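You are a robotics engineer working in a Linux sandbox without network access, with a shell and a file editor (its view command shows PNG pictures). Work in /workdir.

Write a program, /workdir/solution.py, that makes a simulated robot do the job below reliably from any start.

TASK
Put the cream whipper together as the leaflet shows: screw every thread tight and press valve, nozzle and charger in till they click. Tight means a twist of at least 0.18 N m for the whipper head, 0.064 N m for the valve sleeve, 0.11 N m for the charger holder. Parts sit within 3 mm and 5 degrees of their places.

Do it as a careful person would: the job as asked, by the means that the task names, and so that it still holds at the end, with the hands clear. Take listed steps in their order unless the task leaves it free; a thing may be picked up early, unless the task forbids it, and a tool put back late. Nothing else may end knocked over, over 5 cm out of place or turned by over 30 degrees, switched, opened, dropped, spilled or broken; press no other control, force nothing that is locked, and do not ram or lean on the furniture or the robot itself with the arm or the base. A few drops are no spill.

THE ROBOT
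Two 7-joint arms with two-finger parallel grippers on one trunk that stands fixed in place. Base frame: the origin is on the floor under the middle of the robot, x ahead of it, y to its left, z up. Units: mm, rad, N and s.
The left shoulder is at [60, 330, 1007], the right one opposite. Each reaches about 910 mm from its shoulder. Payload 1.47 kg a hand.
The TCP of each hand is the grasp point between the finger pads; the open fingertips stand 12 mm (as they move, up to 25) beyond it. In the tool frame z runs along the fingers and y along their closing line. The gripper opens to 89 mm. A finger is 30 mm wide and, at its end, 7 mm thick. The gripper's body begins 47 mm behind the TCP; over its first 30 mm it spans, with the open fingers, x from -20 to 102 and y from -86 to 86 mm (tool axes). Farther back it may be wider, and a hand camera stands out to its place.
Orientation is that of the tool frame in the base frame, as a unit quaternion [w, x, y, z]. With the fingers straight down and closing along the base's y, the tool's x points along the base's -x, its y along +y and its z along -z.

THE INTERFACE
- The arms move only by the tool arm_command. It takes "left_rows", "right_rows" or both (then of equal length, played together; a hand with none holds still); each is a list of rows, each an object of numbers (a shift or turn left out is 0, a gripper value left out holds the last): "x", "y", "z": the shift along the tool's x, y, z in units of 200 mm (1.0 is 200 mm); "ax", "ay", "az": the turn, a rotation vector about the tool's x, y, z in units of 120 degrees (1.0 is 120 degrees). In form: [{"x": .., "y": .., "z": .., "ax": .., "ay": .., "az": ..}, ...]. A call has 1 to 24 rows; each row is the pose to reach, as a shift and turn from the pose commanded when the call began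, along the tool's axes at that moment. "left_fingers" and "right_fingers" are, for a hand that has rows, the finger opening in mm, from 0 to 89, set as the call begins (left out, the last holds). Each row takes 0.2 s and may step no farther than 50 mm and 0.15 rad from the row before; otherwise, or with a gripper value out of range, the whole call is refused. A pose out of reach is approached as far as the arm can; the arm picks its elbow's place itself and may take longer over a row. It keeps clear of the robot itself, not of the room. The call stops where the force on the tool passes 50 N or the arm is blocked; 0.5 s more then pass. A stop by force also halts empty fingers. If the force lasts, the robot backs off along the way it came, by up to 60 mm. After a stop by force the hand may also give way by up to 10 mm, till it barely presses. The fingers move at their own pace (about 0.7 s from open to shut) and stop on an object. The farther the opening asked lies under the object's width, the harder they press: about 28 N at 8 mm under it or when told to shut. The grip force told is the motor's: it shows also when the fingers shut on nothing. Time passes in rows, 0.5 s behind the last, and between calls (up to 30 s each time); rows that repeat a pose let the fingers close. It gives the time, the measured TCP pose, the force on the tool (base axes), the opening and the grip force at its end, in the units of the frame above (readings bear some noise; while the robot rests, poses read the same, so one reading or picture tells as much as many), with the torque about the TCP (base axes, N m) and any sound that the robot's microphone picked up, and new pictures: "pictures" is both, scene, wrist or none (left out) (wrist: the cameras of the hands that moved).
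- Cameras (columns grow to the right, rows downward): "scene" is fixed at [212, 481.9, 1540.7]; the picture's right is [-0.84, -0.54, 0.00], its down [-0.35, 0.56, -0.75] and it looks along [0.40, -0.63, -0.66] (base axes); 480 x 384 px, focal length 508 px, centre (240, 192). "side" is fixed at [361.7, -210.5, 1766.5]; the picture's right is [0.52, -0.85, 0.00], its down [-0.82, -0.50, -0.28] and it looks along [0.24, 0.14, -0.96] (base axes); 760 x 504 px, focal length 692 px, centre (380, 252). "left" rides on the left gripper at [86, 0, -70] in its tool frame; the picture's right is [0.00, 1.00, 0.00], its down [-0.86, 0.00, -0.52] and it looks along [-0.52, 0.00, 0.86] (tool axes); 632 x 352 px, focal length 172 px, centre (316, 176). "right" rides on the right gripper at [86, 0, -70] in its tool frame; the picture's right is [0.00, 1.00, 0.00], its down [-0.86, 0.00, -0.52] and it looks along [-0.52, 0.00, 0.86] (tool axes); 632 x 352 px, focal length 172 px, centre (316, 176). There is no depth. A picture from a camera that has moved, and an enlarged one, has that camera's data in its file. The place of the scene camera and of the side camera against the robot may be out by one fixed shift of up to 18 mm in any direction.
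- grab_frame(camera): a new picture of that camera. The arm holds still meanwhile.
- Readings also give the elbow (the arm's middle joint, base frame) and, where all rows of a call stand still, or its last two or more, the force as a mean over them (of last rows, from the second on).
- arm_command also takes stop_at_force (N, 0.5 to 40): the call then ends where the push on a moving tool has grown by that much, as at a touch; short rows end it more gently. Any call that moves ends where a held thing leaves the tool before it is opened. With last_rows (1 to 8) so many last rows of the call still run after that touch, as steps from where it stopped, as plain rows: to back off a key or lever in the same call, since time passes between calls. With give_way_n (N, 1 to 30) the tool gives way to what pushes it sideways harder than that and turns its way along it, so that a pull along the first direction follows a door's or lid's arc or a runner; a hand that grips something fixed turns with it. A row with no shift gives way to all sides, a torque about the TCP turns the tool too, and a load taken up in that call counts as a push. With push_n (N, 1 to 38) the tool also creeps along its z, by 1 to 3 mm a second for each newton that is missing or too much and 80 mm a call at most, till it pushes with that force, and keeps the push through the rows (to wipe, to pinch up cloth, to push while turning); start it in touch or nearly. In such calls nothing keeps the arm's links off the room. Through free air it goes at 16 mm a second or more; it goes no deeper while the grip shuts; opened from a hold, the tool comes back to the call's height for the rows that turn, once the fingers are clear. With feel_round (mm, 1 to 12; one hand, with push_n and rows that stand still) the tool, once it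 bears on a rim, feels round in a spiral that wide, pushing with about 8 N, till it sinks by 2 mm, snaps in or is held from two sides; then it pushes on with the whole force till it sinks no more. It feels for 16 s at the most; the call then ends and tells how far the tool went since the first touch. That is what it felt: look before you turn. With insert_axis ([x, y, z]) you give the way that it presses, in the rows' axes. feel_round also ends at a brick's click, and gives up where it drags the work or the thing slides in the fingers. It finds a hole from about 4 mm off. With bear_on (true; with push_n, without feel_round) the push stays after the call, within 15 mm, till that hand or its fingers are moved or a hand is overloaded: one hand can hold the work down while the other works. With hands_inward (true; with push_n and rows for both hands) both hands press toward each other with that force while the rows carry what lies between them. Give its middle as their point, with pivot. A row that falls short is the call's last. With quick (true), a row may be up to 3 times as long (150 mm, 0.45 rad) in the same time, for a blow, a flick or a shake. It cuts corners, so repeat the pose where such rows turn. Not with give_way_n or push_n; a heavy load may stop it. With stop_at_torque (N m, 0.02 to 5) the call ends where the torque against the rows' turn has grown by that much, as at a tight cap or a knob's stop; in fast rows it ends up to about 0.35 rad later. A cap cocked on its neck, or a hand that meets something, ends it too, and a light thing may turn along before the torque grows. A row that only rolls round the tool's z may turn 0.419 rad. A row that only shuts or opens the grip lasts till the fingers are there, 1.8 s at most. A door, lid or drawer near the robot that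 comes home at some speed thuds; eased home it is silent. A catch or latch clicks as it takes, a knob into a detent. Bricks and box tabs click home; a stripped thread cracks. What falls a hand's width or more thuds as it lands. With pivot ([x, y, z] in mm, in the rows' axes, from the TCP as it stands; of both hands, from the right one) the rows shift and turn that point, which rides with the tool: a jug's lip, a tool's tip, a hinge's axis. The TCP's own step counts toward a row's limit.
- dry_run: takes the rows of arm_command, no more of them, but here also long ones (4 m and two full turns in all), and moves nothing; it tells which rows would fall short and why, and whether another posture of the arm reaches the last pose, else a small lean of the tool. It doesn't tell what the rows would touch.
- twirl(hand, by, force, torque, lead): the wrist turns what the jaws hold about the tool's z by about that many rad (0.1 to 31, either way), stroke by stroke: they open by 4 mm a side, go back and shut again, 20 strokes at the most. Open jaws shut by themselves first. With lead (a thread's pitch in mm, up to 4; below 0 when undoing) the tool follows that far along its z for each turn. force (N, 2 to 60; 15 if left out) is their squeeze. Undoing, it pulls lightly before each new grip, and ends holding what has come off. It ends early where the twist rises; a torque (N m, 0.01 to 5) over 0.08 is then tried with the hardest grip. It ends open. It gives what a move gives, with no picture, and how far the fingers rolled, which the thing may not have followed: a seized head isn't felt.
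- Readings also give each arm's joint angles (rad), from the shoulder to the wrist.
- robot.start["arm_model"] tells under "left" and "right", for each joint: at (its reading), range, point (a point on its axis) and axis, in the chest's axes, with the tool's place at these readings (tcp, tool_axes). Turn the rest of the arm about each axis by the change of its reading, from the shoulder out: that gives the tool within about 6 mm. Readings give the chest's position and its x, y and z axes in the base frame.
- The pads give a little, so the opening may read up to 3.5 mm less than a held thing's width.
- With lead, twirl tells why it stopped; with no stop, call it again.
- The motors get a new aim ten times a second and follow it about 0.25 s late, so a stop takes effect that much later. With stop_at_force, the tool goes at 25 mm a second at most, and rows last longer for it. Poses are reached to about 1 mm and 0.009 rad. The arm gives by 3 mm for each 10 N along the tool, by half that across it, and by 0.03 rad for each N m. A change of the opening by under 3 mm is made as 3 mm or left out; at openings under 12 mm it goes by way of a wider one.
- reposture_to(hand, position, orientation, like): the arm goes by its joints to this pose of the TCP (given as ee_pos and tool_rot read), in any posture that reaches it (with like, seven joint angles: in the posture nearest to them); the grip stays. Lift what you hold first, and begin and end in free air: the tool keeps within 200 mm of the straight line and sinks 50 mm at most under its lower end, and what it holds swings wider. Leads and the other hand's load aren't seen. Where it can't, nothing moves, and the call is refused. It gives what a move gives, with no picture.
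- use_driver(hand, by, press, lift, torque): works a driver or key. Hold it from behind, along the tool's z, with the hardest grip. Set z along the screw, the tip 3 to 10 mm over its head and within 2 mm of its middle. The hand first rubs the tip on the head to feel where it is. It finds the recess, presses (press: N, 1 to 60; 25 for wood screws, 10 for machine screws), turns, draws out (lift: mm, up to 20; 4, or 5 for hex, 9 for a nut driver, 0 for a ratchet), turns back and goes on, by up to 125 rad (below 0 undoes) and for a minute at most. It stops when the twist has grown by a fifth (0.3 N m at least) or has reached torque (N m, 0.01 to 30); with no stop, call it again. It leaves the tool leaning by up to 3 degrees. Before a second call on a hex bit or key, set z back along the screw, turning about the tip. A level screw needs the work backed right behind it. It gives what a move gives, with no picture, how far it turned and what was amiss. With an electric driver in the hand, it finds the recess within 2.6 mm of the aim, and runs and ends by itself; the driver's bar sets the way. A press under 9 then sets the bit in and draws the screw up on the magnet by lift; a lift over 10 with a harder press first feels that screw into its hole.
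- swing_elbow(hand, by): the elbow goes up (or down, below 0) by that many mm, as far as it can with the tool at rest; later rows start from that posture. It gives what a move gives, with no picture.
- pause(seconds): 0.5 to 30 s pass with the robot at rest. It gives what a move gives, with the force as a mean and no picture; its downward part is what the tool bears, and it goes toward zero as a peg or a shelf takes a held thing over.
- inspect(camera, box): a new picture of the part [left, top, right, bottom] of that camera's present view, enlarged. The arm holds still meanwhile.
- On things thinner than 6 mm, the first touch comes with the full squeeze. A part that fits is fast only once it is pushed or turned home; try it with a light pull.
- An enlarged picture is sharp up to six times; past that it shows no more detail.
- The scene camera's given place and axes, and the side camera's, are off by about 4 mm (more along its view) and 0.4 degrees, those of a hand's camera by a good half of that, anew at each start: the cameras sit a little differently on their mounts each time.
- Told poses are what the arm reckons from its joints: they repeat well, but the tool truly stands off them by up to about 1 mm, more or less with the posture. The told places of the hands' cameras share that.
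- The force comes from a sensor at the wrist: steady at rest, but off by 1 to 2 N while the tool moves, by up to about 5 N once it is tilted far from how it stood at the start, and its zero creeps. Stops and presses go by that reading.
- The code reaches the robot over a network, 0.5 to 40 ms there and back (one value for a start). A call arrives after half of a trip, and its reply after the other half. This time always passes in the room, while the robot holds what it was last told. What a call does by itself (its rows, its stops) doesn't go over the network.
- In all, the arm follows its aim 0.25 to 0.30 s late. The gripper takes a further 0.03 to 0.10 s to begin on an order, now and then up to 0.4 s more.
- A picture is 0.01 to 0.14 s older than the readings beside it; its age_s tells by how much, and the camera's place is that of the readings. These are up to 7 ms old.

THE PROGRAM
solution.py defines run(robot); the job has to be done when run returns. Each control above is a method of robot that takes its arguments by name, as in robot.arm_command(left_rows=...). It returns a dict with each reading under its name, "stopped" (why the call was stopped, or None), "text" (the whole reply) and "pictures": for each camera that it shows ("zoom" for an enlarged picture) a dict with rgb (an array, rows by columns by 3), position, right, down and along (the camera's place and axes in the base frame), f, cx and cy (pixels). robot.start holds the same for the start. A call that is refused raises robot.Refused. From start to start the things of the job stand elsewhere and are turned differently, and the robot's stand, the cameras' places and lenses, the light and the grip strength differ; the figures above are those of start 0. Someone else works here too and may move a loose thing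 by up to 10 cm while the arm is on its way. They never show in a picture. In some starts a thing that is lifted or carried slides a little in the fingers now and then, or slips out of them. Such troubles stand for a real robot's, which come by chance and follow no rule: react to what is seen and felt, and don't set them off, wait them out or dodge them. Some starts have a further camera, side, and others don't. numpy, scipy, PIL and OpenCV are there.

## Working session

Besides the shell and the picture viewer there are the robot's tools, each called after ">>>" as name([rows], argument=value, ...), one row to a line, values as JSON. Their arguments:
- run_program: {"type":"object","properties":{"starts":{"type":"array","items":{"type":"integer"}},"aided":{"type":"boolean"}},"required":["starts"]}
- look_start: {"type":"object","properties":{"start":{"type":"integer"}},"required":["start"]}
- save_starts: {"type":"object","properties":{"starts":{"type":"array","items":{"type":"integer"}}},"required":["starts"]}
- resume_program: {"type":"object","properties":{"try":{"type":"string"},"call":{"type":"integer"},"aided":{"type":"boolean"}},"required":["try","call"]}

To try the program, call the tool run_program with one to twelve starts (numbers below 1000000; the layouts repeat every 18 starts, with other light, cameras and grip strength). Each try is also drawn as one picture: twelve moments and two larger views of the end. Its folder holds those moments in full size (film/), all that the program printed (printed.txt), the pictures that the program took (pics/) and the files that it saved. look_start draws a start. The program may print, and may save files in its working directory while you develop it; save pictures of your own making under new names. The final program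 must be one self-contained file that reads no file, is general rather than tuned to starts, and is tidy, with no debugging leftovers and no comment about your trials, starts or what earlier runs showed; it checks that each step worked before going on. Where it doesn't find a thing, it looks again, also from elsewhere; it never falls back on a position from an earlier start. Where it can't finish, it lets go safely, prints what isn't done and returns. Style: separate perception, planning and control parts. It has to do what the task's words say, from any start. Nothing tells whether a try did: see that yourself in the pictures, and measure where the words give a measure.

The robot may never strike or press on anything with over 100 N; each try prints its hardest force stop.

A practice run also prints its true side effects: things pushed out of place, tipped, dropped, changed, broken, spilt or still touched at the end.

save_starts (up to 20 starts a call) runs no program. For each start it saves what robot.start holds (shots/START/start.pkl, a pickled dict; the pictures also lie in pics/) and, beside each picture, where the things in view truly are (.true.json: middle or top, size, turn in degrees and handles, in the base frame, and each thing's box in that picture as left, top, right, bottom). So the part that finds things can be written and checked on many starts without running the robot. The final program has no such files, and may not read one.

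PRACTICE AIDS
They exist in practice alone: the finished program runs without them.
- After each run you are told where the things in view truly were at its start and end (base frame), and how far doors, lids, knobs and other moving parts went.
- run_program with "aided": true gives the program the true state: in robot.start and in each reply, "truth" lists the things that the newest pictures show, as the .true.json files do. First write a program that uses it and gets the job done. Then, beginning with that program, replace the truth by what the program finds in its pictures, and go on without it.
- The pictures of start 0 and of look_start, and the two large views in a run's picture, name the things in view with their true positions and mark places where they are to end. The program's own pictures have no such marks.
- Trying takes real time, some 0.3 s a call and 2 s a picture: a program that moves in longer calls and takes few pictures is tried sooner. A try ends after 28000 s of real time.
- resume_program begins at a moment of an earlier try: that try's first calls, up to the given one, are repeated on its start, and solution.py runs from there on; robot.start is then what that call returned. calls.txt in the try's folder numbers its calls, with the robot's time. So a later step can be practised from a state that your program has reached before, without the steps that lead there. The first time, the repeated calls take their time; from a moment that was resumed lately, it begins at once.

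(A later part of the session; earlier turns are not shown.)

```bash
cd /workdir; cat src/e_kinematics.py src/f_plan.py
```

```text
from d_find import *
# ---8<---
# ============================================================================ planning: arms and obstacles

class Kinematics:
    """One arm's geometry, taken from the robot's arm model."""

    def __init__(self, model, chest):
        self.limits = np.array(model['range'])
        frame, points, axes = Pose(chest.p, chest.R), [], []
        for point, axis, reading in zip(np.array(model['point']), unit(model['axis']), model['at']):
            points.append(frame(point))
            axes.append(frame.R @ axis)
            frame = frame * Pose([0, 0, 0]).turned(turn(-reading * axis), point)
        self.points, self.axes = np.array(points), np.array(axes)
        self.tool = frame * Pose(model['tcp'], np.array(model['tool_axes']).T)
        self.signs = np.sign(self.axes.sum(axis=1))
        self.shoulder = self.points[1]
        self.upper = (self.points[3] - self.points[1])[[0, 2]]
        self.fore = (self.points[5] - self.points[3])[[0, 2]]
        self.offset, _, self.length = (self.tool.p - self.points[5]) * [-1, 1, 1]

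    def links(self, joints):
        """The places of the shoulder, the elbow and the wrist."""
        R, points = np.eye(3), [self.points[0]]
        for axis, angle, link in zip(self.axes[:5], joints, np.diff(self.points, axis=0)):
            R = R @ turn(angle * axis)
            points.append(points[-1] + R @ link)
        return points[1::2]

    def forward(self, joints):
        """The tool's pose in a posture."""
        tool = self.tool
        for point, axis, angle in list(zip(self.points, self.axes, joints))[::-1]:
            tool = tool.turned(turn(angle * axis), point)
        return tool

    def _chain(self, pose, spin):
        """Joints for given angles of the last joint, with the elbow straight above the arm."""
        across = np.outer(np.cos(spin), -pose.R[:, 0]) + np.outer(np.sin(spin), pose.R[:, 1])
        wrist = pose.p - self.length * pose.z + self.offset * across - self.shoulder
        a, b = np.linalg.norm(self.upper), np.linalg.norm(self.fore)
        span = np.linalg.norm(wrist, axis=1)
        slope = np.arctan2(np.hypot(wrist[:, 0], wrist[:, 1]), wrist[:, 2])
        rise = np.arccos(np.clip((a * a + span ** 2 - b * b) / (2 * a * span), -1, 1))
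        drop = np.arccos(np.clip((b * b + span ** 2 - a * a) / (2 * b * span), -1, 1))
        q1 = np.arctan2(wrist[:, 1], wrist[:, 0])
        q2 = slope - rise - np.arctan2(*self.upper)
        pitch = slope + drop - np.arctan2(*self.fore)
        along = np.stack([np.sin(pitch) * np.cos(q1), np.sin(pitch) * np.sin(q1), np.cos(pitch)], 1)
        side = np.stack([-np.sin(q1), np.cos(q1), 0 * q1], 1)
        hinge = -np.outer(np.cos(spin), pose.R[:, 1]) - np.outer(np.sin(spin), pose.R[:, 0])
        below = np.stack([np.cos(pitch) * np.cos(q1), np.cos(pitch) * np.sin(q1), -np.sin(pitch)], 1)
        q5 = np.arctan2(-np.sum(hinge * below, 1), np.sum(hinge * side, 1))
        q6 = np.arctan2(-np.sum(along * across, 1), along @ pose.z)
        joints = np.stack([q1, q2, 0 * q1, pitch - q2, q5, q6, wrap(spin)], 1) * self.signs
        return joints, np.sum(hinge * along, 1), a + b - span

    def inverse(self, pose, slack=4.0, margin=0.04):
        """The elbow-up posture with the least twisted wrist that reaches the pose, or None."""
        spin = np.linspace(-np.pi, np.pi, 49)
        _, miss, _ = self._chain(pose, spin)
        i = np.flatnonzero(miss[:-1] * miss[1:] <= 0)
        if not len(i):
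            return None
        roots = spin[i] + (spin[1] - spin[0]) * miss[i] / (miss[i] - miss[i + 1] + 1e-12)
        joints, _, spare = self._chain(pose, roots)
        good = (spare > slack) & (np.abs(joints[:, 5]) > 0.25) & (np.abs(joints[:, 4]) < 2.0)
        good &= np.all((joints > self.limits[:, 0] + margin) & (joints < self.limits[:, 1] - margin), 1)
        return joints[good][np.argmin(np.abs(joints[good, 4]))] if good.any() else None


class Gripper(Shape):
    """The hand at one opening, with the points and margins by which it is kept clear of things."""

    def __init__(self, opening):
        half, tip = opening / 2, finger_tip(opening)
        knuckle = [np.interp(opening, (0, 20, 40, 89), ends) for ends in ((42, 51, 59, 77), (-43, -48, -53, -75))]
        pieces = [(Block('black', (-22, -54, -90), (22, 54, -47)), 14.0, 3.0),
                  (Block('black', (-38, -53, -160), (38, 53, -90)), 20.0, 4.0),
                  (Block('black', (-58, -15, -125), (-30, 15, -80)), 15.0, 3.0),
                  (Block('black', (60, -22, -104), (110, 22, -67)), 12.0, 2.0),
                  (rod('white', (0, 0, -160), (0, 0, -270), 46.0), 25.0, 6.0)]
        for side in (1, -1):
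            pieces += [(Block('black', (-15, side * half, tip - 40), (15, side * (half + 7.5), tip)), 5.0, 0.0),
                       (Block('black', (-8, side * (half + 7), tip - 45), (8, side * (half + 13), tip - 9)), 7.0, 0.0),
                       (rod('black', (0, side * (half + 9), tip - 44), (0, side * knuckle[0], knuckle[1]), 9.0), 9.0, 1.0)]
        super().__init__('gripper', *(solid for solid, _, _ in pieces))
        skins = [solid.surface(spacing) for solid, spacing, _ in pieces]
        self.skin = np.vstack(skins)
        self.margins = np.concatenate([np.full(len(skin), piece[2]) for skin, piece in zip(skins, pieces)])


@functools.lru_cache(maxsize=None)
def _gripper(opening):
    return Gripper(opening)


def gripper(opening):
    return _gripper(round(min(opening, 89.0)))


LINK_RADIUS = 52.0
ARM_BERTH = 102.0


def arm_body(kinematics, joints, tool, opening):
    """An arm as an obstacle, with the berth that the robot wants round its links."""
    line = kinematics.links(joints)
    rods = [rod('white', a - 40.0 * unit(b - a), b + 40.0 * unit(b - a), ARM_BERTH) for a, b in zip(line, line[1:])]
    return [(gripper(opening), tool), (Shape('arm', *rods), Pose([0, 0, 0]))]


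class Room:
    """The table, the scale and the leaflet along its back and whatever stands to its left, as one obstacle."""

    hub, span = np.zeros(3), np.inf

    def __init__(self, front, left, scale, leaflet):
        self.front, self.left, self.scale, self.leaflet = front, left, scale, leaflet
        self.table = Shape('table', Block('wood', (front, -1000, TABLE - 60), (1200, left, TABLE)))
        self.beside = Block('white', (front + 70, left + 85, 0), (2000, 2000, 2500))

    def back_row(self, points):
        depth, across, height = np.moveaxis(self.leaflet.local(points) + [4.0, 0.0, -8.0], -1, 0)
        leaflet = np.maximum(np.maximum(-depth, 0.5 * height - 0.866 * depth), across - LEAFLET_HALF_WIDTH - 4.0)
        return np.minimum(SCALE.distance(self.scale.local(points)), leaflet)

    def inset(self, points):
        """How far points lie inside the table's free top, seen from above."""
        low = points[..., :3] * [1, 1, 0] + (TABLE + 14.0) * UP
        return np.min([low[..., 0] - self.front, self.left - low[..., 1], self.back_row(low)], axis=0)

    def may_hold(self, points):
        return self.inset(points) > -12.0

    def distance(self, points):
        return np.minimum(np.minimum(self.table.distance(points), self.beside.distance(points)), self.back_row(points))


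def clearance(points, margins, obstacles):
    """The least room between points (last axes) and obstacles, a list of (shape, pose); 30 mm at the most."""
    flat, margins = points.reshape(-1, 3), np.broadcast_to(margins, points.shape[:-1]).ravel()
    room, squares, reach = np.full(len(flat), 30.0), np.einsum('ij,ij->i', flat, flat), margins.max() + 30.0
    for shape, pose in obstacles:
        hub = pose(shape.hub)
        near = np.flatnonzero(squares - flat @ (2 * hub) < (shape.span + reach) ** 2 - hub @ hub)
        if len(near):
            room[near] = np.minimum(room[near], shape.distance(pose.local(flat[near])) - margins[near])
    return room.reshape(points.shape[:-1]).min(axis=-1)
from e_kinematics import *
# ---8<---
# ============================================================================ planning: grasps, routes and places

Grip = namedtuple('Grip', 'frame width offsets depths cost')
Grasp = namedtuple('Grasp', 'tool opening width cost')
Load = namedtuple('Load', 'part held width')
GripZone = namedtuple('GripZone', 'height radius depths fitting_offsets other_offsets')
GRIP_ZONES = {
    BOTTLE: GripZone(135.0, 21.0, (16.0, 12.0), (0.0,), ()),
    SEAL: GripZone(7.0, 21.0, (3.5, 2.0), (0.0,), (-6.0, 6.0)),
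    HEAD: GripZone(28.0, 28.0, (20.0, 15.0, 11.0), (0.0,), (-6.0, 6.0)),
    VALVE: GripZone(16.0, 6.8, (5.3, 4.2, 3.2), (-11.5, -13.0), (0.0, -6.0, 6.0, 12.0)),
    SLEEVE: GripZone(14.0, 11.0, (9.0, 7.0, 5.0, 3.5), (-11.5, -15.0), (0.0, -6.0, 7.0, 14.0)),
    NOZZLE: GripZone(9.0, 9.0, (7.3, 5.5, 3.8), (-9.0, -12.0), (0.0, -5.0, 6.0, 12.0)),
    CHARGER: GripZone(36.0, 9.0, (7.3, 5.5, 3.8), (0.0, 6.0, -7.0, -14.0), (14.0, 21.0, -21.0)),
    HOLDER: GripZone(37.0, 13.3, (11.0, 8.0, 5.5, 3.8), (-8.0, 0.0, 7.0, -16.0, -23.0), (16.0, 24.0))}
SIDE_GRIP = np.array([[0.0, 0.0, -1.0], [0.0, 1.0, 0.0], [1.0, 0.0, 0.0]])
APPROACH = 45.0
WHIPPER_YAW = np.radians(-95.0)


def load_of(part, pose, grasp):
    """How a part will sit in the hand once the fingers have centred it and squared it."""
    held = grasp.tool.inverse() * pose
    by_its_ends = abs(held.z[1]) > 0.7
    anchor = part.middle if by_its_ends else GRIP_ZONES[part].height * UP
    held = held.turned(align(held.z, held.z * ([0, 1, 0] if by_its_ends else [1, 0, 1])), held(anchor))
    return Load(part, held.shifted([0.0, -held(anchor)[1], 0.0]), grasp.width)


def lift_of(part):
    return 14.0 if part is BOTTLE else 24.0


def lookout(part, tool):
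    """Above and behind the pose that fits a part: the camera sees both the part and its seat."""
    behind = 90.0 * tool.z if part in SLENDER else 60.0 * tool.R[:, 0]
    return tool.shifted((SEATS[part].entry + 16.0) * UP - behind * [1, 1, 0])


class Planner:
    """Plans for one arm among obstacles."""

    def __init__(self, kinematics, room, obstacles):
        self.kinematics, self.room = kinematics, room
        self.obstacles = [(room, Pose([0, 0, 0]))] + list(obstacles)

    def gap(self, tools, opening, load=None, also=()):
        """The room around the hand and its load at each of several poses."""
        hand = gripper(opening)
        points, margins = hand.skin, hand.margins
        if load:
            skin = load.held(load.part.skin[::3])
            points, margins = np.vstack([points, skin]), np.r_[margins, np.zeros(len(skin))]
        return clearance(np.array([tool(points) for tool in tools]), margins, self.obstacles + list(also))

    def posture(self, tool, slack=6.0):
        """Joint angles that reach a pose with the arm clear of things, or None."""
        joints = self.kinematics.inverse(tool, slack)
        if joints is None:
            return None
        _, elbow, wrist = self.kinematics.links(joints)
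        line = elbow + np.linspace(0, 1, 8)[:, None] * (wrist - elbow)
        return joints if clearance(line, LINK_RADIUS, self.obstacles) > 5.0 else None

    def reaches(self, tool, back=APPROACH, slack=6.0):
        """Whether the arm reaches a pose straight from some way behind it, with some slack before it is stretched."""
        near = self.posture(tool, slack)
        far = self.posture(tool * Pose([0, 0, -back]), slack) if back and near is not None else near
        return far is not None and np.abs(near - far).max() < 0.6 and abs(near[6]) < 2.85 and near[5] > 0

    # ------------------------------------------------------------------------ grasps

    @staticmethod
    def side_grips(part, pose, for_fitting):
        """Grips whose closing line crosses the part's axis."""
        zone = GRIP_ZONES[part]
        offsets = zone.fitting_offsets if for_fitting else sorted(zone.fitting_offsets + zone.other_offsets, key=abs)
        spins = np.arange(0.0, 2 * np.pi, np.radians(7.5)) + azimuth(UP @ pose.R)
        pitches = np.arange(-180.0, 180.0, 7.5)
        if for_fitting:
            pitches = np.array([0, -5, 5, -10, 10, -15, 15, -22] if part in SLENDER else [-90, -97, -83, -105, -75, -68])
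        if part not in SLENDER:
            spins, pitches = spins[::2], pitches[np.abs(pitches + 90) < (25 if part is BOTTLE else 46)]
        pitches = np.radians(pitches)
        axes = (pose.R @ np.array([rot_z(spin) for spin in spins]) @ SIDE_GRIP)[:, None] @ np.array([rot_y(p) for p in pitches])
        lean, slope = np.arccos(np.clip(-axes[..., 2, 2], -1, 1)), np.abs(np.arcsin(np.clip(axes[..., 2, 1], -1, 1)))
        skew = np.abs(wrap(2 * pitches + (0.0 if part in SLENDER else np.pi))) / 2
        good = (lean < np.radians(50 if on_end(part, pose) else 36)) & (slope < np.radians(23))
        return [Grip(Pose(pose(zone.height * UP), R), 2 * zone.radius, offsets, zone.depths, cost)
                for R, cost in zip(axes[good], (2.0 * lean + 4.0 * slope + 2.0 * skew)[good])]

    @staticmethod
    def end_grips(part, pose):
        """Grips of a lying part from end to end."""
        grips, depths = [], (part.radius - 2.5, 3.0)
        for closing, lean in itertools.product((pose.z, -pose.z), np.radians([0.0, 12.0, -12.0, 24.0, -24.0])):
            along = turn(lean * closing) @ unit(closing[2] * closing - UP)
            frame = Pose(pose(part.middle), np.stack([np.cross(closing, along), closing, along], 1))
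            grips.append(Grip(frame, part.length, (0.0, -6.0, 6.0, -10.0, 10.0), depths, 1.0 + 2.0 * abs(lean)))
        return grips

    def is_open(self, grasp, part, pose, spare):
        """Whether the open hand gets to a grasp with room to spare on both sides of the fingers."""
        path = [grasp.tool * Pose([0, 0, -back]) for back in (0.0, 15.0, APPROACH)]
        return (self.gap(path, grasp.opening + 2 * spare).min() > 1.0
                and self.gap(path, grasp.opening, also=[(part, pose)]).min() > 1.0
                and self.gap([grasp.tool.shifted(lift_of(part) * UP)], grasp.width)[0] > 1.0)

    def grasps(self, part, pose, for_fitting, failed=()):
        """Grasps of a part that are free and within reach, the best first; those like failed ones come later."""
        grips, options = self.side_grips(part, pose, for_fitting), []
        if part in SLENDER and not for_fitting and abs(pose.z[2]) < 0.4:
            grips += self.end_grips(part, pose)
        for frame, width, offsets, depths, cost in grips:
            if self.reaches(frame * Pose([0, 0, -18.0])):
                cost += 0.1 * abs(wrap(azimuth(frame.R[:, 0]) - azimuth(frame.p - self.kinematics.shoulder)))
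                for (i, offset), (j, depth) in itertools.product(enumerate(offsets), enumerate(depths)):
                    tool = frame * Pose([-offset, 0.0, depth - finger_tip(width)])
                    doubt = sum(np.linalg.norm(tool.p - old.p) < 5.0 and np.trace(tool.R.T @ old.R) > 2.97 for old in failed)
                    options += [(Grasp(tool, width + 2 * gap, width, cost + 0.25 * i + 0.35 * j + doubt + extra), spare)
                                for gap, spare, extra in ((6.5, 2.0, 0.0), (4.0, 1.5, 0.3), (2.5, 0.3, 1.0))]
        done = set()
        for grasp, spare in sorted(options, key=lambda option: option[0].cost):
            if grasp.tool in done or self.gap([grasp.tool], grasp.width)[0] < 1.0:
                done.add(grasp.tool)
            elif self.is_open(grasp, part, pose, spare) and self.reaches(grasp.tool):
                done.add(grasp.tool)
                yield grasp

    def takes_easily(self, part, rest):
        """Whether a part resting there could be taken for fitting from straight above, with room to spare."""
        zone = GRIP_ZONES[part]
        bearings = [azimuth(rest.z)] if part in SLENDER else azimuth(rest.R[:, 1]) + np.array([0.0, np.pi])
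        for R in map(tool_axes, bearings):
            back = [zone.fitting_offsets[0], 0.0, finger_tip(2 * zone.radius) - zone.depths[-1]]
            tool = Pose(rest(zone.height * UP) - R @ back, R)
            path = [tool * Pose([0, 0, -lift]) for lift in (8.0, APPROACH + 25.0)]
            if self.reaches(tool, APPROACH + 25.0, 25.0) and self.gap(path, 2 * zone.radius + 22.0).min() > 8.0:
                return True
        return False

    def release(self, load, rest):
        """The tool's pose and opening for laying its load down in a resting pose, or None."""
        tool, opening = rest * load.held.inverse(), min(load.width + 12.0, 89.0)
        if load.part in SLENDER:
            tool = tool.turned(turn(rest.z * np.arctan2(np.cross(UP, tool.z) @ rest.z, -tool.z[2])), rest.p)
        if tool.z[2] < -0.6 and self.reaches(tool):
            for height in (0.7, 3.0, 6.0):
                raised = tool.shifted(height * UP)
                if min(self.gap([raised], width)[0] for width in (load.width, opening + 4.0)) > 1.2:
                    return Grasp(raised, opening, load.width, height)
        return None

    def fitting_pose(self, load, whipper):
        """The tool's pose that holds its load at its seat, or None."""
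        part, held = load.part, load.held
        upright = align(held.z, UP)
        if part is HEAD:
            bearing = azimuth(upright[:, 1]) + np.pi / 2 + WHIPPER_YAW + 0.15 - azimuth(upright @ held.R[:, 0])
        else:
            bearing = azimuth(-whipper.R[:, 0]) if part in SLENDER else 0.7
        for turned in np.radians([0.0, -12.0, 12.0, -25.0, 25.0, -40.0, 40.0]):
            R = rot_z(bearing + turned - np.pi / 2 - azimuth(upright[:, 1])) @ upright
            tool = Pose(whipper(SEATS[part].place.p) - R @ held.p, R)
            lowest = tool.shifted((SEATS[part].entry if part is SEAL else 0.0) * UP)
            watch = lookout(part, tool)
            if (self.reaches(tool, 0.0) and self.reaches(watch, 0.0) and self.gap([watch], load.width, load)[0] > 10.0
                    and min(self.gap([lowest], load.width + extra)[0] for extra in (0.0, 12.0)) > 0.5):
                return tool
        return None

    # ------------------------------------------------------------------------ looking

    def viewpoint(self, target, size, sideways, distances):
        """A pose from which the camera sees a thing of some size from above and to one side, or None."""
        radial = azimuth(target - self.kinematics.shoulder)
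        tries = itertools.product(distances, (1.0, 0.5), (0.15, 0.5, -0.15), (0.3, 0.65, 0.0), (0.0, 0.9, -0.9))
        for distance, share, short, lean, twist in tries:
            ray = unit(UP + share * sideways * heading(radial + np.pi / 2) - short * heading(radial))
            R = tool_axes(radial + twist, lean)
            tool = Pose(target + distance * ray - R @ CAMERA_MOUNT.p, R)
            seen = (tool * CAMERA_MOUNT).local(target)
            sight = target + np.arange(size + 20.0, distance, 15.0)[:, None] * ray
            if (-0.7 < seen[1] / seen[2] < -0.05 and abs(seen[0] / seen[2]) < 0.9 and self.reaches(tool, 0.0)
                    and clearance(sight, 12.0, self.obstacles) > 0 and self.gap([tool], 89.0)[0] > 15.0):
                return tool
        return None

    # ------------------------------------------------------------------------ routes

    def stance(self, tool, joints):
        """A pose as place, lean and bearing; the bearing counts on from where the wrist can turn."""
        lean = turn_vector(align(-UP, tool.z))
        usual = azimuth(tool.p - self.kinematics.shoulder) - joints[6] * self.kinematics.signs[6]
        return np.r_[tool.p, lean, usual + wrap(azimuth(turn(-lean) @ tool.R[:, 0]) - usual)]

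    @staticmethod
    def leg(start, end, step):
        """The poses between two stances."""
        span = end - start
        count = int(np.ceil(max(np.linalg.norm(span[:3]) / step, (np.linalg.norm(span[3:6]) + abs(span[6])) / 0.14, 1)))
        stances = start + np.arange(1, count + 1)[:, None] / count * span
        return [Pose(s[:3], turn(s[3:6]) @ tool_axes(s[6])) for s in stances]

    def waypoints(self, start, goal):
        """Stances through which a route may lead."""
        low, high = sorted((start[2], goal[2]))
        across = np.arange(min(start[1], goal[1]) - 110.0, max(start[1], goal[1]) + 130.0, 70.0)
        places = [start[:2], goal[:2], *itertools.product(self.room.front + np.arange(-40.0, 290.0, 40.0), across)]
        heights = np.unique(np.round([low, low + 28.0, low + 75.0, high + 20.0, max(high + 70.0, 1070.0)]))
        turns = np.unique(np.round([start[3:], goal[3:], np.r_[0, 0, 0, goal[6]], np.r_[0, 0, 0, start[6]]], 2), axis=0)
        return np.array([np.r_[place, height, axes] for place in places for height in heights for axes in turns])

    def route(self, tool, joints, goal, opening, load=None):
        """Legs, as pairs of stances, from a pose to a goal; a load is kept low and over the table. None if no way."""
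        final = self.kinematics.inverse(goal)
        if final is None:
            return None
        nodes = np.array([self.stance(tool, joints), self.stance(goal, final)])
        ends, end_margins = nodes[:, :3], np.minimum(self.gap([tool, goal], opening, load) - 0.7, 9.0)

        def are_clear(poses):
            near_end = np.linalg.norm(np.array([pose.p for pose in poses])[:, None] - ends, axis=-1) < 70.0
            return self.gap(poses, opening, load) > np.where(near_end, end_margins, 9.0).min(axis=1)

        def is_free(a, b):
            poses = self.leg(a, b, 14.0)
            if not (are_clear(poses[::-4]).all() and are_clear(poses).all()):
                return False
            postures = [self.posture(pose, 1.0) for pose in poses[::-2]]
            return all(q is not None and q[5] > 0 for q in postures) and np.all(np.abs(np.diff(postures, axis=0)) < 0.9)

        if (not load or abs(goal.p[2] - tool.p[2]) < 30.0) and is_free(*nodes):
            return [nodes]
        nodes = np.vstack([nodes, self.waypoints(*nodes)])
        span = nodes[:, None].astype(np.float32) - nodes[None].astype(np.float32)
        cost = np.linalg.norm(span[..., :3], axis=-1) + 70.0 * np.linalg.norm(span[..., 3:], axis=-1)
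        if load:
            risk = 1 + (nodes[:, 2] - nodes[:, 2].min()) / 50.0 + 6.0 * ramp(self.room.inset(nodes), 50.0, 0.0)
            cost = cost * (risk[:, None] + risk[None]) / 2
        return shortest_way(nodes, cost + 60.0, is_free)


def shortest_way(nodes, cost, is_free):
    """The cheapest chain of free legs from the first node to the second; legs are checked only when they count."""
    usable, queue, reached = {1: True}, [(cost[0, 1], 0.0, 0, None)], {}
    for _ in range(6000):
        if not queue:
            break
        _, spent, node, parent = heapq.heappop(queue)
        if node in reached:
            continue
        if parent is not None:
            if node not in usable:
                usable[node] = is_free(nodes[node], nodes[node])
            if not (usable[node] and is_free(nodes[parent], nodes[node])):
                continue
        reached[node] = parent
        if node == 1:
            legs = []
            while reached[node] is not None:
                legs.insert(0, nodes[[reached[node], node]])
                node = reached[node]
            return legs
        for other in [1, *np.argsort(cost[node] + 1.3 * cost[:, 1])]:
            if other not in reached and usable.get(other, True):
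                total = spent + cost[node, other]
                heapq.heappush(queue, (total + (other != 1) * 1.3 * cost[other, 1], total, other, node))
    return None


Site = namedtuple('Site', 'place hold body')
HOLD_APPROACH = 75.0


def hold_pose(place, bearing):
    """The left hand round the bottle's waist, leaning down, with its camera underneath."""
    R = tool_axes(bearing, np.radians(68.0), np.pi)
    return Pose(np.r_[place[:2], TABLE + 89.0] - 13.0 * R[:, 2], R)


def hold_path(hold):
    """From free air down to the hold."""
    far = hold * Pose([0, 0, -190.0])
    return [far.shifted(80.0 * UP), far, hold * Pose([0, 0, -HOLD_APPROACH]), hold]


def site_at(place, left):
    """The best way for the left arm's planner to steady a bottle at a place, or None."""
    radial = azimuth(place - left.kinematics.shoulder)
    for turned in np.radians([12.0, 18.0, -12.0, 24.0, -18.0]):
        path = hold_path(hold_pose(place, radial + turned))
        postures = [left.posture(tool, 8.0) for tool in path]
        if (all(q is not None and q[5] < 0 for q in postures) and np.ptp([q[6] for q in postures]) < 1.0
                and left.gap(path, 85.0).min() > 2.0):
            return Site(np.r_[place[:2], TABLE], path[-1], arm_body(left.kinematics, postures[-1], path[-1], 62.0))
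    return None


def crowding(site):
    """The room that the bottle, the hand that steadies it and the hand that works on it take up."""
    column = Shape('column', Lathe('steel', [(0, 52), (140, 52)]))
    return site.body[:1] + [(gripper(85.0), site.hold * Pose([0, 0, -HOLD_APPROACH])), (column, Pose(site.place))]


def choose_site(left, parts):
    """Where to build the whipper: well inside the table, to the right, and in the way of few parts."""
    room, best = left.room, (np.inf, None)
    for inset, y in itertools.product(np.arange(85.0, 170.0, 15.0), np.arange(-440.0, -150.0, 15.0)):
        site = site_at(np.array([room.front + inset, y, TABLE]), left)
        if site:
            gaps = np.array([clearance(pose(part.skin), 0.0, crowding(site)) for part, pose in parts])
            cost = 2.0 * np.sum(gaps < 8.0) + np.sum(1 - np.clip(gaps, 0, 30) / 30) + abs(inset - 125.0) / 30.0 + y / 120.0
            best = min(best, (cost, site), key=lambda entry: entry[0])
    return best[1]


def resting_places(part, near, room, board, obstacles):
    """Free level resting poses for a part, on the table or the board, the nearest first."""
    grid = level_grid((room.front + 150.0, room.left - 420.0), (130.0, 400.0), 20.0, TABLE).reshape(-1, 3)
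    options = []
    for yaw in np.radians([0.0, 45.0, 90.0, -45.0, -90.0, 135.0]):
        R = align(UP, heading(yaw)) if part in SLENDER else rot_z(yaw - np.pi / 2)
        rest = Pose(part.radius * UP - R @ part.middle if part in SLENDER else 0 * UP, R)
        skins = grid[:, None] + rest(part.surface(12.0))
        beyond_board = np.max(np.abs(board.local(skins)[..., :2]) - BOARD.solids[0].half[:2], axis=-1)
        on_board, inset = beyond_board.max(axis=1) < -12.0, room.inset(skins).min(axis=1)
        gap = clearance(skins + (10.0 * on_board[:, None, None] + 14.0) * UP, 0.0, obstacles)
        apart = clearance(skins, 0.0, [(shape, pose) for shape, pose in obstacles if shape in PARTS])
        good = (on_board | (beyond_board.min(axis=1) > 15.0)) & (inset > 28.0) & (gap > 13.0) & (apart > 26.0)
        risk = np.linalg.norm(grid - near, axis=1) + 200.0 * ramp(inset, 80.0, 25.0) + 60.0 * on_board + 10.0 * abs(yaw)
        options += [(risk[i], rest.shifted(grid[i] + 10.0 * on_board[i] * UP)) for i in np.flatnonzero(good)]
    return [rest for _, rest in sorted(options, key=lambda option: option[0])]
```

```bash
cd /workdir; cat src/g_arm.py src/h_cell.py
```

```text
from f_plan import *
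# ---8<---
# ============================================================================ control: one arm

class Setback(Exception):
    """A step went wrong in a way that a fresh look and another try may mend."""


class Arm:
    """Moves one arm to absolute poses and takes pictures with its hand camera."""

    def __init__(self, robot, side, readings):
        self.robot, self.side, self.readings = robot, side, readings
        chest = Pose(readings['chest position'], np.array(readings['chest axes']).T)
        self.kinematics = Kinematics(readings['arm_model'][side], chest)
        self.mount, self.wood = CAMERA_MOUNT, None
        self.aim, self.load, self.sounds = self.pose, None, []

    def reading(self, name):
        return np.array(self.readings[f'{self.side}_{name}'], float)

    @property
    def pose(self):
        return Pose(self.reading('ee_pos'), Rotation.from_quat(np.roll(self.reading('tool_rot'), -1)).as_matrix())

    @property
    def opening(self):
        return float(self.reading('grip_width'))

    @property
    def joints(self):
        return self.reading('joint angles')

    def has_hold(self):
        return self.reading('grip_force') > 1.0 and self.opening > 5.0

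    def body(self):
        return arm_body(self.kinematics, self.joints, self.pose, self.opening)

    def call(self, name, **arguments):
        try:
            reply = getattr(self.robot, name)(**arguments)
        except self.robot.Refused as reason:
            raise Setback(f'{name} was refused: {reason}') from None
        self.readings.update(reply)
        self.sounds += re.findall('[a-z]+', str(reply.get('heard') or ''))
        return reply

    # ------------------------------------------------------------------------ moving

    def follow(self, poses, fingers=None, **options):
        """Play poses as the rows of one call."""
        start, rows = self.aim, []
        for pose in poses:
            step = start.inverse() * pose
            values = np.r_[step.p / 200.0, turn_vector(step.R) / np.radians(120.0)]
            rows.append(dict(zip(('x', 'y', 'z', 'ax', 'ay', 'az'), values.tolist())))
        options[f'{self.side}_rows'] = rows
        if fingers is not None:
            options[f'{self.side}_fingers'] = float(np.clip(fingers, 0.0, 89.0))
        reply = self.call('arm_command', **options)
        self.aim = poses[-1]
        strayed = np.linalg.norm(self.aim.p - self.pose.p) > 1.8 + 0.4 * np.linalg.norm(self.reading('force'))
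        if "on the row's line" in str(reply['stopped']):
            way = unit(self.aim.p - start.p)
            self.aim = Pose(start.p + (self.pose.p - start.p) @ way * way, self.aim.R)
        elif reply['stopped'] or 'push_n' in options or strayed:
            self.aim = self.pose
        elif len(poses) > 2:
            self.aim = self.aim.shifted(0.25 * (self.pose.p - self.aim.p))
        return reply

    def play(self, poses, fingers=None, **options):
        """Play any number of poses, until a stop; a load that has only slid in the fingers is carried on."""
        alarms = 0
        while True:
            batch = poses[:24]
            reply, done = self.follow(batch, fingers, **options), len(batch)
            if 'left the tool' in str(reply['stopped']) and (self.has_hold() or not self.load) and alarms < 5:
                gaps = [np.linalg.norm(pose.p - self.aim.p) + 150.0 * np.linalg.norm(pose.R - self.aim.R) for pose in batch]
                done, alarms = int(np.argmin(gaps)), alarms + 1
            elif reply['stopped'] or done == len(poses):
                return reply
            poses = poses[done:]

    def move(self, goal, step=25.0, fingers=None, **options):
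        """Go straight to a pose."""
        start, twist = self.aim, turn_vector(goal.R @ self.aim.R.T)
        count = int(np.ceil(max(np.linalg.norm(goal.p - start.p) / step, np.linalg.norm(twist) / 0.14, 1.0)))
        shares = np.arange(1, count + 1) / count
        return self.play([Pose(start.p + k * (goal.p - start.p), turn(k * twist) @ start.R) for k in shares],
                         fingers, **options)

    def go(self, goal, step=25.0, fingers=None):
        """Go straight to a pose through free air."""
        self.expect_free(self.move(goal, step, fingers))

    def expect_free(self, reply):
        if reply['stopped']:
            raise Setback(reply['stopped'].split(';')[0])

    def touch(self, goal, force=4.0, step=2.0):
        """Creep toward a pose until something is felt; gives the distance that is left."""
        reply = self.move(goal, step, stop_at_force=force)
        if reply['stopped'] and 'as much as was asked' not in reply['stopped']:
            self.expect_free(reply)
        return float(np.linalg.norm(goal.p - self.aim.p))

    def reposture(self, goal):
        """Go to a pose by the joints, ending with the elbow up."""
        joints = self.kinematics.inverse(goal)
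        if joints is None:
            raise Setback('a pose is out of reach')
        reply = self.call('reposture_to', hand=self.side, position=goal.p.tolist(), like=joints.tolist(),
                          orientation=np.roll(Rotation.from_matrix(goal.R).as_quat(), 1).tolist())
        self.aim = self.pose if reply['stopped'] else goal
        self.expect_free(reply)

    def grip(self, opening):
        return self.follow([self.aim], opening)

    def spread(self, opening):
        """Set the empty fingers; small changes go by way of a wider opening."""
        if 0.6 < abs(self.opening - opening) < 3.5:
            self.grip(opening + 7.0 if opening < 80.0 else opening - 7.0)
        if abs(self.opening - opening) > 0.6:
            self.grip(opening)

    def twist(self):
        """The torque that resists a clockwise turn about the vertical, as a mean of several readings."""
        return float(np.mean([self.call('pause', seconds=0.5)[f'{self.side}_ft_torque'][2] for _ in range(3)]))

    # ------------------------------------------------------------------------ looking

    def picture(self, box):
        return self.call('inspect', camera=self.side, box=[float(edge) for edge in box])['pictures']['zoom']

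    def view(self, picture):
        return View(picture, self.pose.p, self.opening, self.mount, self.wood)

    def look(self, point, field=260.0):
        """An enlarged picture centred on a point, about field mm wide there."""
        q = (self.pose * self.mount).local(point)
        half = FRAME_SIZE / np.clip(FRAME_SIZE[0] * np.linalg.norm(q) / (FOCAL_LENGTH * field), 1.0, 6.0) / 2
        centre = np.clip(FRAME_SIZE / 2 + FOCAL_LENGTH * q[:2] / max(q[2], 1.0), half, FRAME_SIZE - half)
        return self.view(self.picture(np.r_[centre - half, centre + half]))

    def panorama(self):
        """The upper middle of the camera's view, joined from nine enlarged pictures."""
        size = FRAME_SIZE / 4.4
        corners = [np.array([FRAME_SIZE[0] / 2 + (i - 1.5) * size[0], j * size[1]]) for j in range(3) for i in range(3)]
        whole = self.picture(np.r_[0, 0, FRAME_SIZE])
        return self.view(stitch(whole, [self.picture(np.r_[corner, corner + size]) for corner in corners]))

    def calibrate(self):
        """Learn the camera's colour cast from the table ahead and its place from the open fingers."""
        self.spread(89.0)
        self.mount, self.wood = CAMERA_MOUNT, None
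        self.wood = self.view(self.picture(np.r_[0, 0, FRAME_SIZE])).wood
        views = [self.look(self.pose([0.0, side * 44.5, 5.0]), 112.0) for side in (1, -1)]
        self.mount, share = calibrate_mount(views)
        return share > 0.6
from g_arm import *
# ---8<---
# ============================================================================ control: the two arms and what they know

PARKS = {'left': Pose([330.0, 330.0, 1120.0], tool_axes(0.0, 0.2)),
         'right': Pose([330.0, -400.0, 1120.0], tool_axes(0.0, 0.2))}
LOOKOUTS = {'left': [Pose([440.0, 130.0, 1155.0], tool_axes(0.0, 0.45)), Pose([480.0, 30.0, 1130.0], tool_axes(0.0, 0.7))],
            'right': [Pose([x, y, 1155.0], tool_axes(bearing, lean)) for x, y, bearing, lean in
                      ((455, -180, 0.0, 0.55), (455, 120, 0.0, 0.55), (580, -400, 0.6, 0.4), (620, -30, 0.0, 0.15))]}


class Cell:
    """The two arms and what is known of the table before them."""

    def __init__(self, robot):
        readings = dict(robot.start)
        self.left, self.right = Arm(robot, 'left', readings), Arm(robot, 'right', readings)
        self.room = self.board = self.site = None
        self.poses = {}
        self.fitted = [BOTTLE]
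        self.steadying = False
        self.calibrated, self.examined, self.fast = set(), set(), set()
        self.failed_grasps = {part: [] for part in PARTS}

    def other(self, arm):
        return self.left if arm is self.right else self.right

    def note(self, part, pose):
        """Record where a part is; what is fitted to the bottle goes with it."""
        self.poses[part] = pose
        if part is BOTTLE:
            self.poses.update({member: pose * SEATS[member].place for member in self.fitted})

    def seat(self, part):
        return self.poses[BOTTLE] * SEATS[part].place

    def loose(self):
        return [part for part in PARTS if part not in self.fitted]

    def things(self, *without):
        return [(part, pose) for part, pose in self.poses.items() if part not in without]

    def obstacles(self, *without):
        return [(BOARD, self.board)] + self.things(*without)

    def planner(self, arm, *without):
        """A planner among the known things and the other arm, which is taken as parked unless it steadies the bottle."""
        other = self.other(arm)
        park = PARKS[other.side]
        body = other.body() if self.steadying else arm_body(other.kinematics, other.kinematics.inverse(park), park, 89.0)
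        return Planner(arm.kinematics, self.room, self.obstacles(*without) + body)

    def travel(self, arm, goal):
        """Take a hand to a pose by a free way, with the other arm out of it."""
        if not self.steadying and goal is not PARKS[arm.side]:
            self.park(self.other(arm))
        legs = self.planner(arm).route(arm.aim, arm.joints, goal, arm.opening, arm.load)
        if legs is None:
            raise Setback('there is no free way for the hand')
        poses = []
        for leg in legs:
            poses += Planner.leg(*leg, 25.0 if arm.load else 45.0)
            poses.append(poses[-1])
        arm.expect_free(arm.play(poses[:-1]))
        if np.linalg.norm(arm.pose.p - goal.p) > 6.0 or np.linalg.norm(turn_vector(arm.pose.R.T @ goal.R)) > 0.08:
            raise Setback('the hand fell short of its goal')
        if not arm.load:
            self.straighten(arm)

    def straighten(self, arm):
        """Rows let the posture drift: bring the elbow back over the arm, if the hand has room to sway meanwhile."""
        if abs(arm.joints[2]) > 0.8:
            arm.call('swing_elbow', hand=arm.side, by=300.0)
        joints = arm.kinematics.inverse(arm.aim)
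        if joints is not None and np.abs(joints - arm.joints).max() > 0.3:
            sway = [arm.kinematics.forward(arm.joints + share * (joints - arm.joints)) for share in (0.25, 0.5, 0.75)]
            if self.planner(arm).gap(sway, arm.opening).min() > 14.0:
                with contextlib.suppress(Setback):
                    arm.reposture(arm.aim)

    def park(self, arm):
        park = PARKS[arm.side]
        if np.linalg.norm(arm.aim.p - park.p) > 10.0:
            if self.room:
                self.travel(arm, park)
            arm.reposture(park)

    def unsteady(self):
        """Take the left hand off the bottle and park it."""
        if self.steadying:
            self.left.grip(85.0)
            for pose in hold_path(self.site.hold)[-2::-1]:
                if pose.p[2] > self.left.aim.p[2]:
                    self.left.go(pose)
            self.left.reposture(PARKS['left'])
            self.steadying = False


# ============================================================================ control: looking

SURE, PLAUSIBLE = 0.55, 0.33


def calibrate(cell, arm):
    for pose in LOOKOUTS[arm.side]:
        if arm not in cell.calibrated:
            look_out(cell, arm, pose)
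            if arm.calibrate():
                cell.calibrated.add(arm)
    if arm not in cell.calibrated:
        raise Setback(f'the {arm.side} camera does not show its fingers')


def look_out(cell, arm, pose):
    if cell.room:
        cell.travel(arm, pose)
    else:
        cell.park(cell.other(arm))
    arm.reposture(pose)


def survey(cell):
    """Look over the whole table, from more and more sides, until every part is found."""
    cell.unsteady()
    calibrate(cell, cell.right)
    views, missing = [], [part for part in (BOTTLE, HEAD, SEAL, HOLDER, CHARGER, SLEEVE, NOZZLE, VALVE) if part not in cell.poses]
    for pose in LOOKOUTS['right']:
        look_out(cell, cell.right, pose)
        views.append(cell.right.panorama())
        if len(views) < 2:
            continue
        if cell.room is None:
            cell.room, cell.board = find_room(views)
        centre = np.array([cell.room.front + 150.0, cell.room.left - 400.0])
        for part in missing:
            if part not in cell.poses:
                found = locate(part, views, centre, np.array([190.0, 450.0]), cell.room.may_hold, cell.things())
                if found and found[0].support > (PLAUSIBLE if pose is not LOOKOUTS['right'][-1] else 0.2):
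                    cell.note(part, found[0].pose)
        if len(cell.poses) == len(PARTS):
            return
    raise Setback('not found: ' + ', '.join(part.name for part in PARTS if part not in cell.poses))


def find_room(views):
    front, left = find_table(views)
    scale, leaflet = find_back_row(views, front, left)
    board = find_board(views, np.array([front + 140.0, left - 330.0]), np.array([80.0, 260.0]))
    return Room(front, left, scale, leaflet), board


def viewpoints(cell, arm, part, distances):
    """Poses that show a part from two sides, the nearer one first."""
    planner, target = cell.planner(arm), cell.poses[part](part.middle)
    poses = [planner.viewpoint(target, part.span, sideways, distances) for sideways in (-0.6, 0.6)]
    return sorted((pose for pose in poses if pose), key=lambda pose: np.linalg.norm(pose.p - arm.aim.p))


def best_eye(cell, part):
    """The arm whose camera gets the better view of a part."""
    for distances in ((200.0, 245.0, 300.0), (370.0, 450.0)):
        for arm in [cell.right] if cell.steadying else [cell.right, cell.left]:
            if len(viewpoints(cell, arm, part, distances)) == 2:
                return arm
    return cell.right


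def blockers_of(cell, part):
    """The things that may hide a part."""
    middle = cell.poses[part](part.middle)
    near = [(other, pose) for other, pose in cell.things(part)
            if np.linalg.norm(pose(other.middle) - middle) < other.span + part.span + 0.6 * other.length]
    return near + (cell.left.body()[:1] if cell.steadying else [])


def examine(cell, part, arm=None):
    """Look at a part closely from two sides, and farther afield if it isn't there; gives the close views."""
    arm = arm or best_eye(cell, part)
    calibrate(cell, arm)
    wide = False
    for _ in range(4):
        before, views = cell.poses[part](part.middle), []
        for pose in viewpoints(cell, arm, part, (300.0, 370.0, 450.0) if wide else (200.0, 245.0, 300.0, 370.0, 450.0)):
            cell.travel(arm, pose)
            views.append(arm.look(before, 560.0 if wide else max(250.0, 3.2 * part.length)))
        sighting = recognise(cell, part, views, 140.0 if wide else 60.0) if views else None
        if sighting:
            cell.note(part, sighting.pose)
            if not wide and np.linalg.norm(sighting.pose(part.middle) - before) < 35.0:
                refit_surroundings(cell, part, views)
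                cell.examined.add(part)
                return views
        elif wide:
            break
        wide = sighting is None
    del cell.poses[part]
    cell.examined.discard(part)
    raise Setback(f'the {part.name} is not where it was')


def recognise(cell, part, views, reach):
    """The best sighting of a part near where it was, or None."""
    pose, blockers = cell.poses[part], blockers_of(cell, part)
    mounted = part in SLENDER and pose.p[2] > TABLE + BOTTLE.length
    found = refine(part, [pose] if mounted else variants(part, pose), views, blockers)
    if found[0].support < SURE or (on_end(part, found[0].pose) and not mounted):
        found += locate(part, views, pose(part.middle), np.array([reach, reach]), cell.room.may_hold, cell.things(part))
    best = max(found, key=lambda sighting: sighting.support)
    return Sighting(seated(cell, part, best.pose, views, blockers), best.support) if best.support > PLAUSIBLE else None


def seated(cell, part, pose, views, blockers):
    """A sighted pose, corrected by the knowledge that the part rests on the table or the board."""
    ground = [(cell.room.table, Pose([0, 0, 0])), (BOARD, cell.board)]
    for _ in range(2):
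        gap = float(clearance(pose(part.skin), 0.0, ground))
        if abs(gap) > 3.0:
            break
        pose = levelled(part, pose)
        pose = pose.shifted(-clearance(pose(part.skin), 0.0, ground) * UP)
        pose = fit(part, pose, views, (2.0, 1.5), spread((3.0, 3.0, 0.01), (1e-3, 1e-3, 0.1)), blockers)
    return pose


def confirm(cell, arm, part, views):
    """A last look at a part from where the hand is, which adds to earlier views unless the part has moved."""
    pose, blockers = cell.poses[part], blockers_of(cell, part)
    view = arm.look(pose(part.middle), max(160.0, 2.8 * part.length))
    pose = fit(part, pose, views + [view], (3.0, 2.0, 1.0), spread(3.0, 1e-4 if part is BOTTLE else 0.1), blockers)
    if support(part, pose, [view], blockers) < 0.22:
        raise Setback(f'the {part.name} has moved')
    cell.note(part, seated(cell, part, pose, views + [view], blockers))


def refit_surroundings(cell, part, views):
    """Bring the board, the scale and a part's neighbours up to date from close views of it."""
    middle = cell.poses[part](part.middle)
    if BOARD.distance(cell.board.local(middle)) < 60.0:
        cell.board = fit_level(BOARD, cell.board, views, (4.0, 2.0, 1.5), cell.things())
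    if SCALE.distance(cell.room.scale.local(middle)) < 60.0:
        cell.room.scale = fit_level(SCALE, cell.room.scale, views, (4.0, 2.0, 1.5), cell.things())
    for other, pose in cell.things(part, *cell.fitted):
        if other.distance(pose.local(middle)) < part.span + 25.0:
            blockers = blockers_of(cell, other)
            sighting = refine(other, [pose], views, blockers)[0]
            if sighting.support > SURE:
                cell.note(other, seated(cell, other, sighting.pose, views, blockers))


def sight_whipper(cell, views, blockers=(), yaw_slack=0.15):
    """Bring the whipper's place and turn up to date; gives how well the views bear it out."""
    members = [(part, SEATS[part].place) for part in cell.fitted]
    body, blockers = Assembly(members), list(blockers) + (cell.left.body()[:1] if cell.steadying else [])
    slack = spread((4.0, 4.0, 0.05), (1e-3, 1e-3, yaw_slack if HEAD in cell.fitted else 1e-4))
    pose = fit(body, cell.poses[BOTTLE], views, (5.0, 3.0, 1.5), slack, blockers)
    quality = support(body, pose, views, blockers)
    if quality > 0.2:
        cell.note(BOTTLE, pose)
    return quality


def sight_load(arm):
    """See how the load sits in the fingers now."""
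    part, held = arm.load.part, arm.load.held
    view = arm.look(arm.pose(held(part.middle)), max(110.0, 2.6 * part.length))
    sighting = find_in_hand(part, held, view)
    if sighting.support < 0.2:
        raise Setback(f'the {part.name} does not show in the hand')
    arm.load = arm.load._replace(held=sighting.pose)
```

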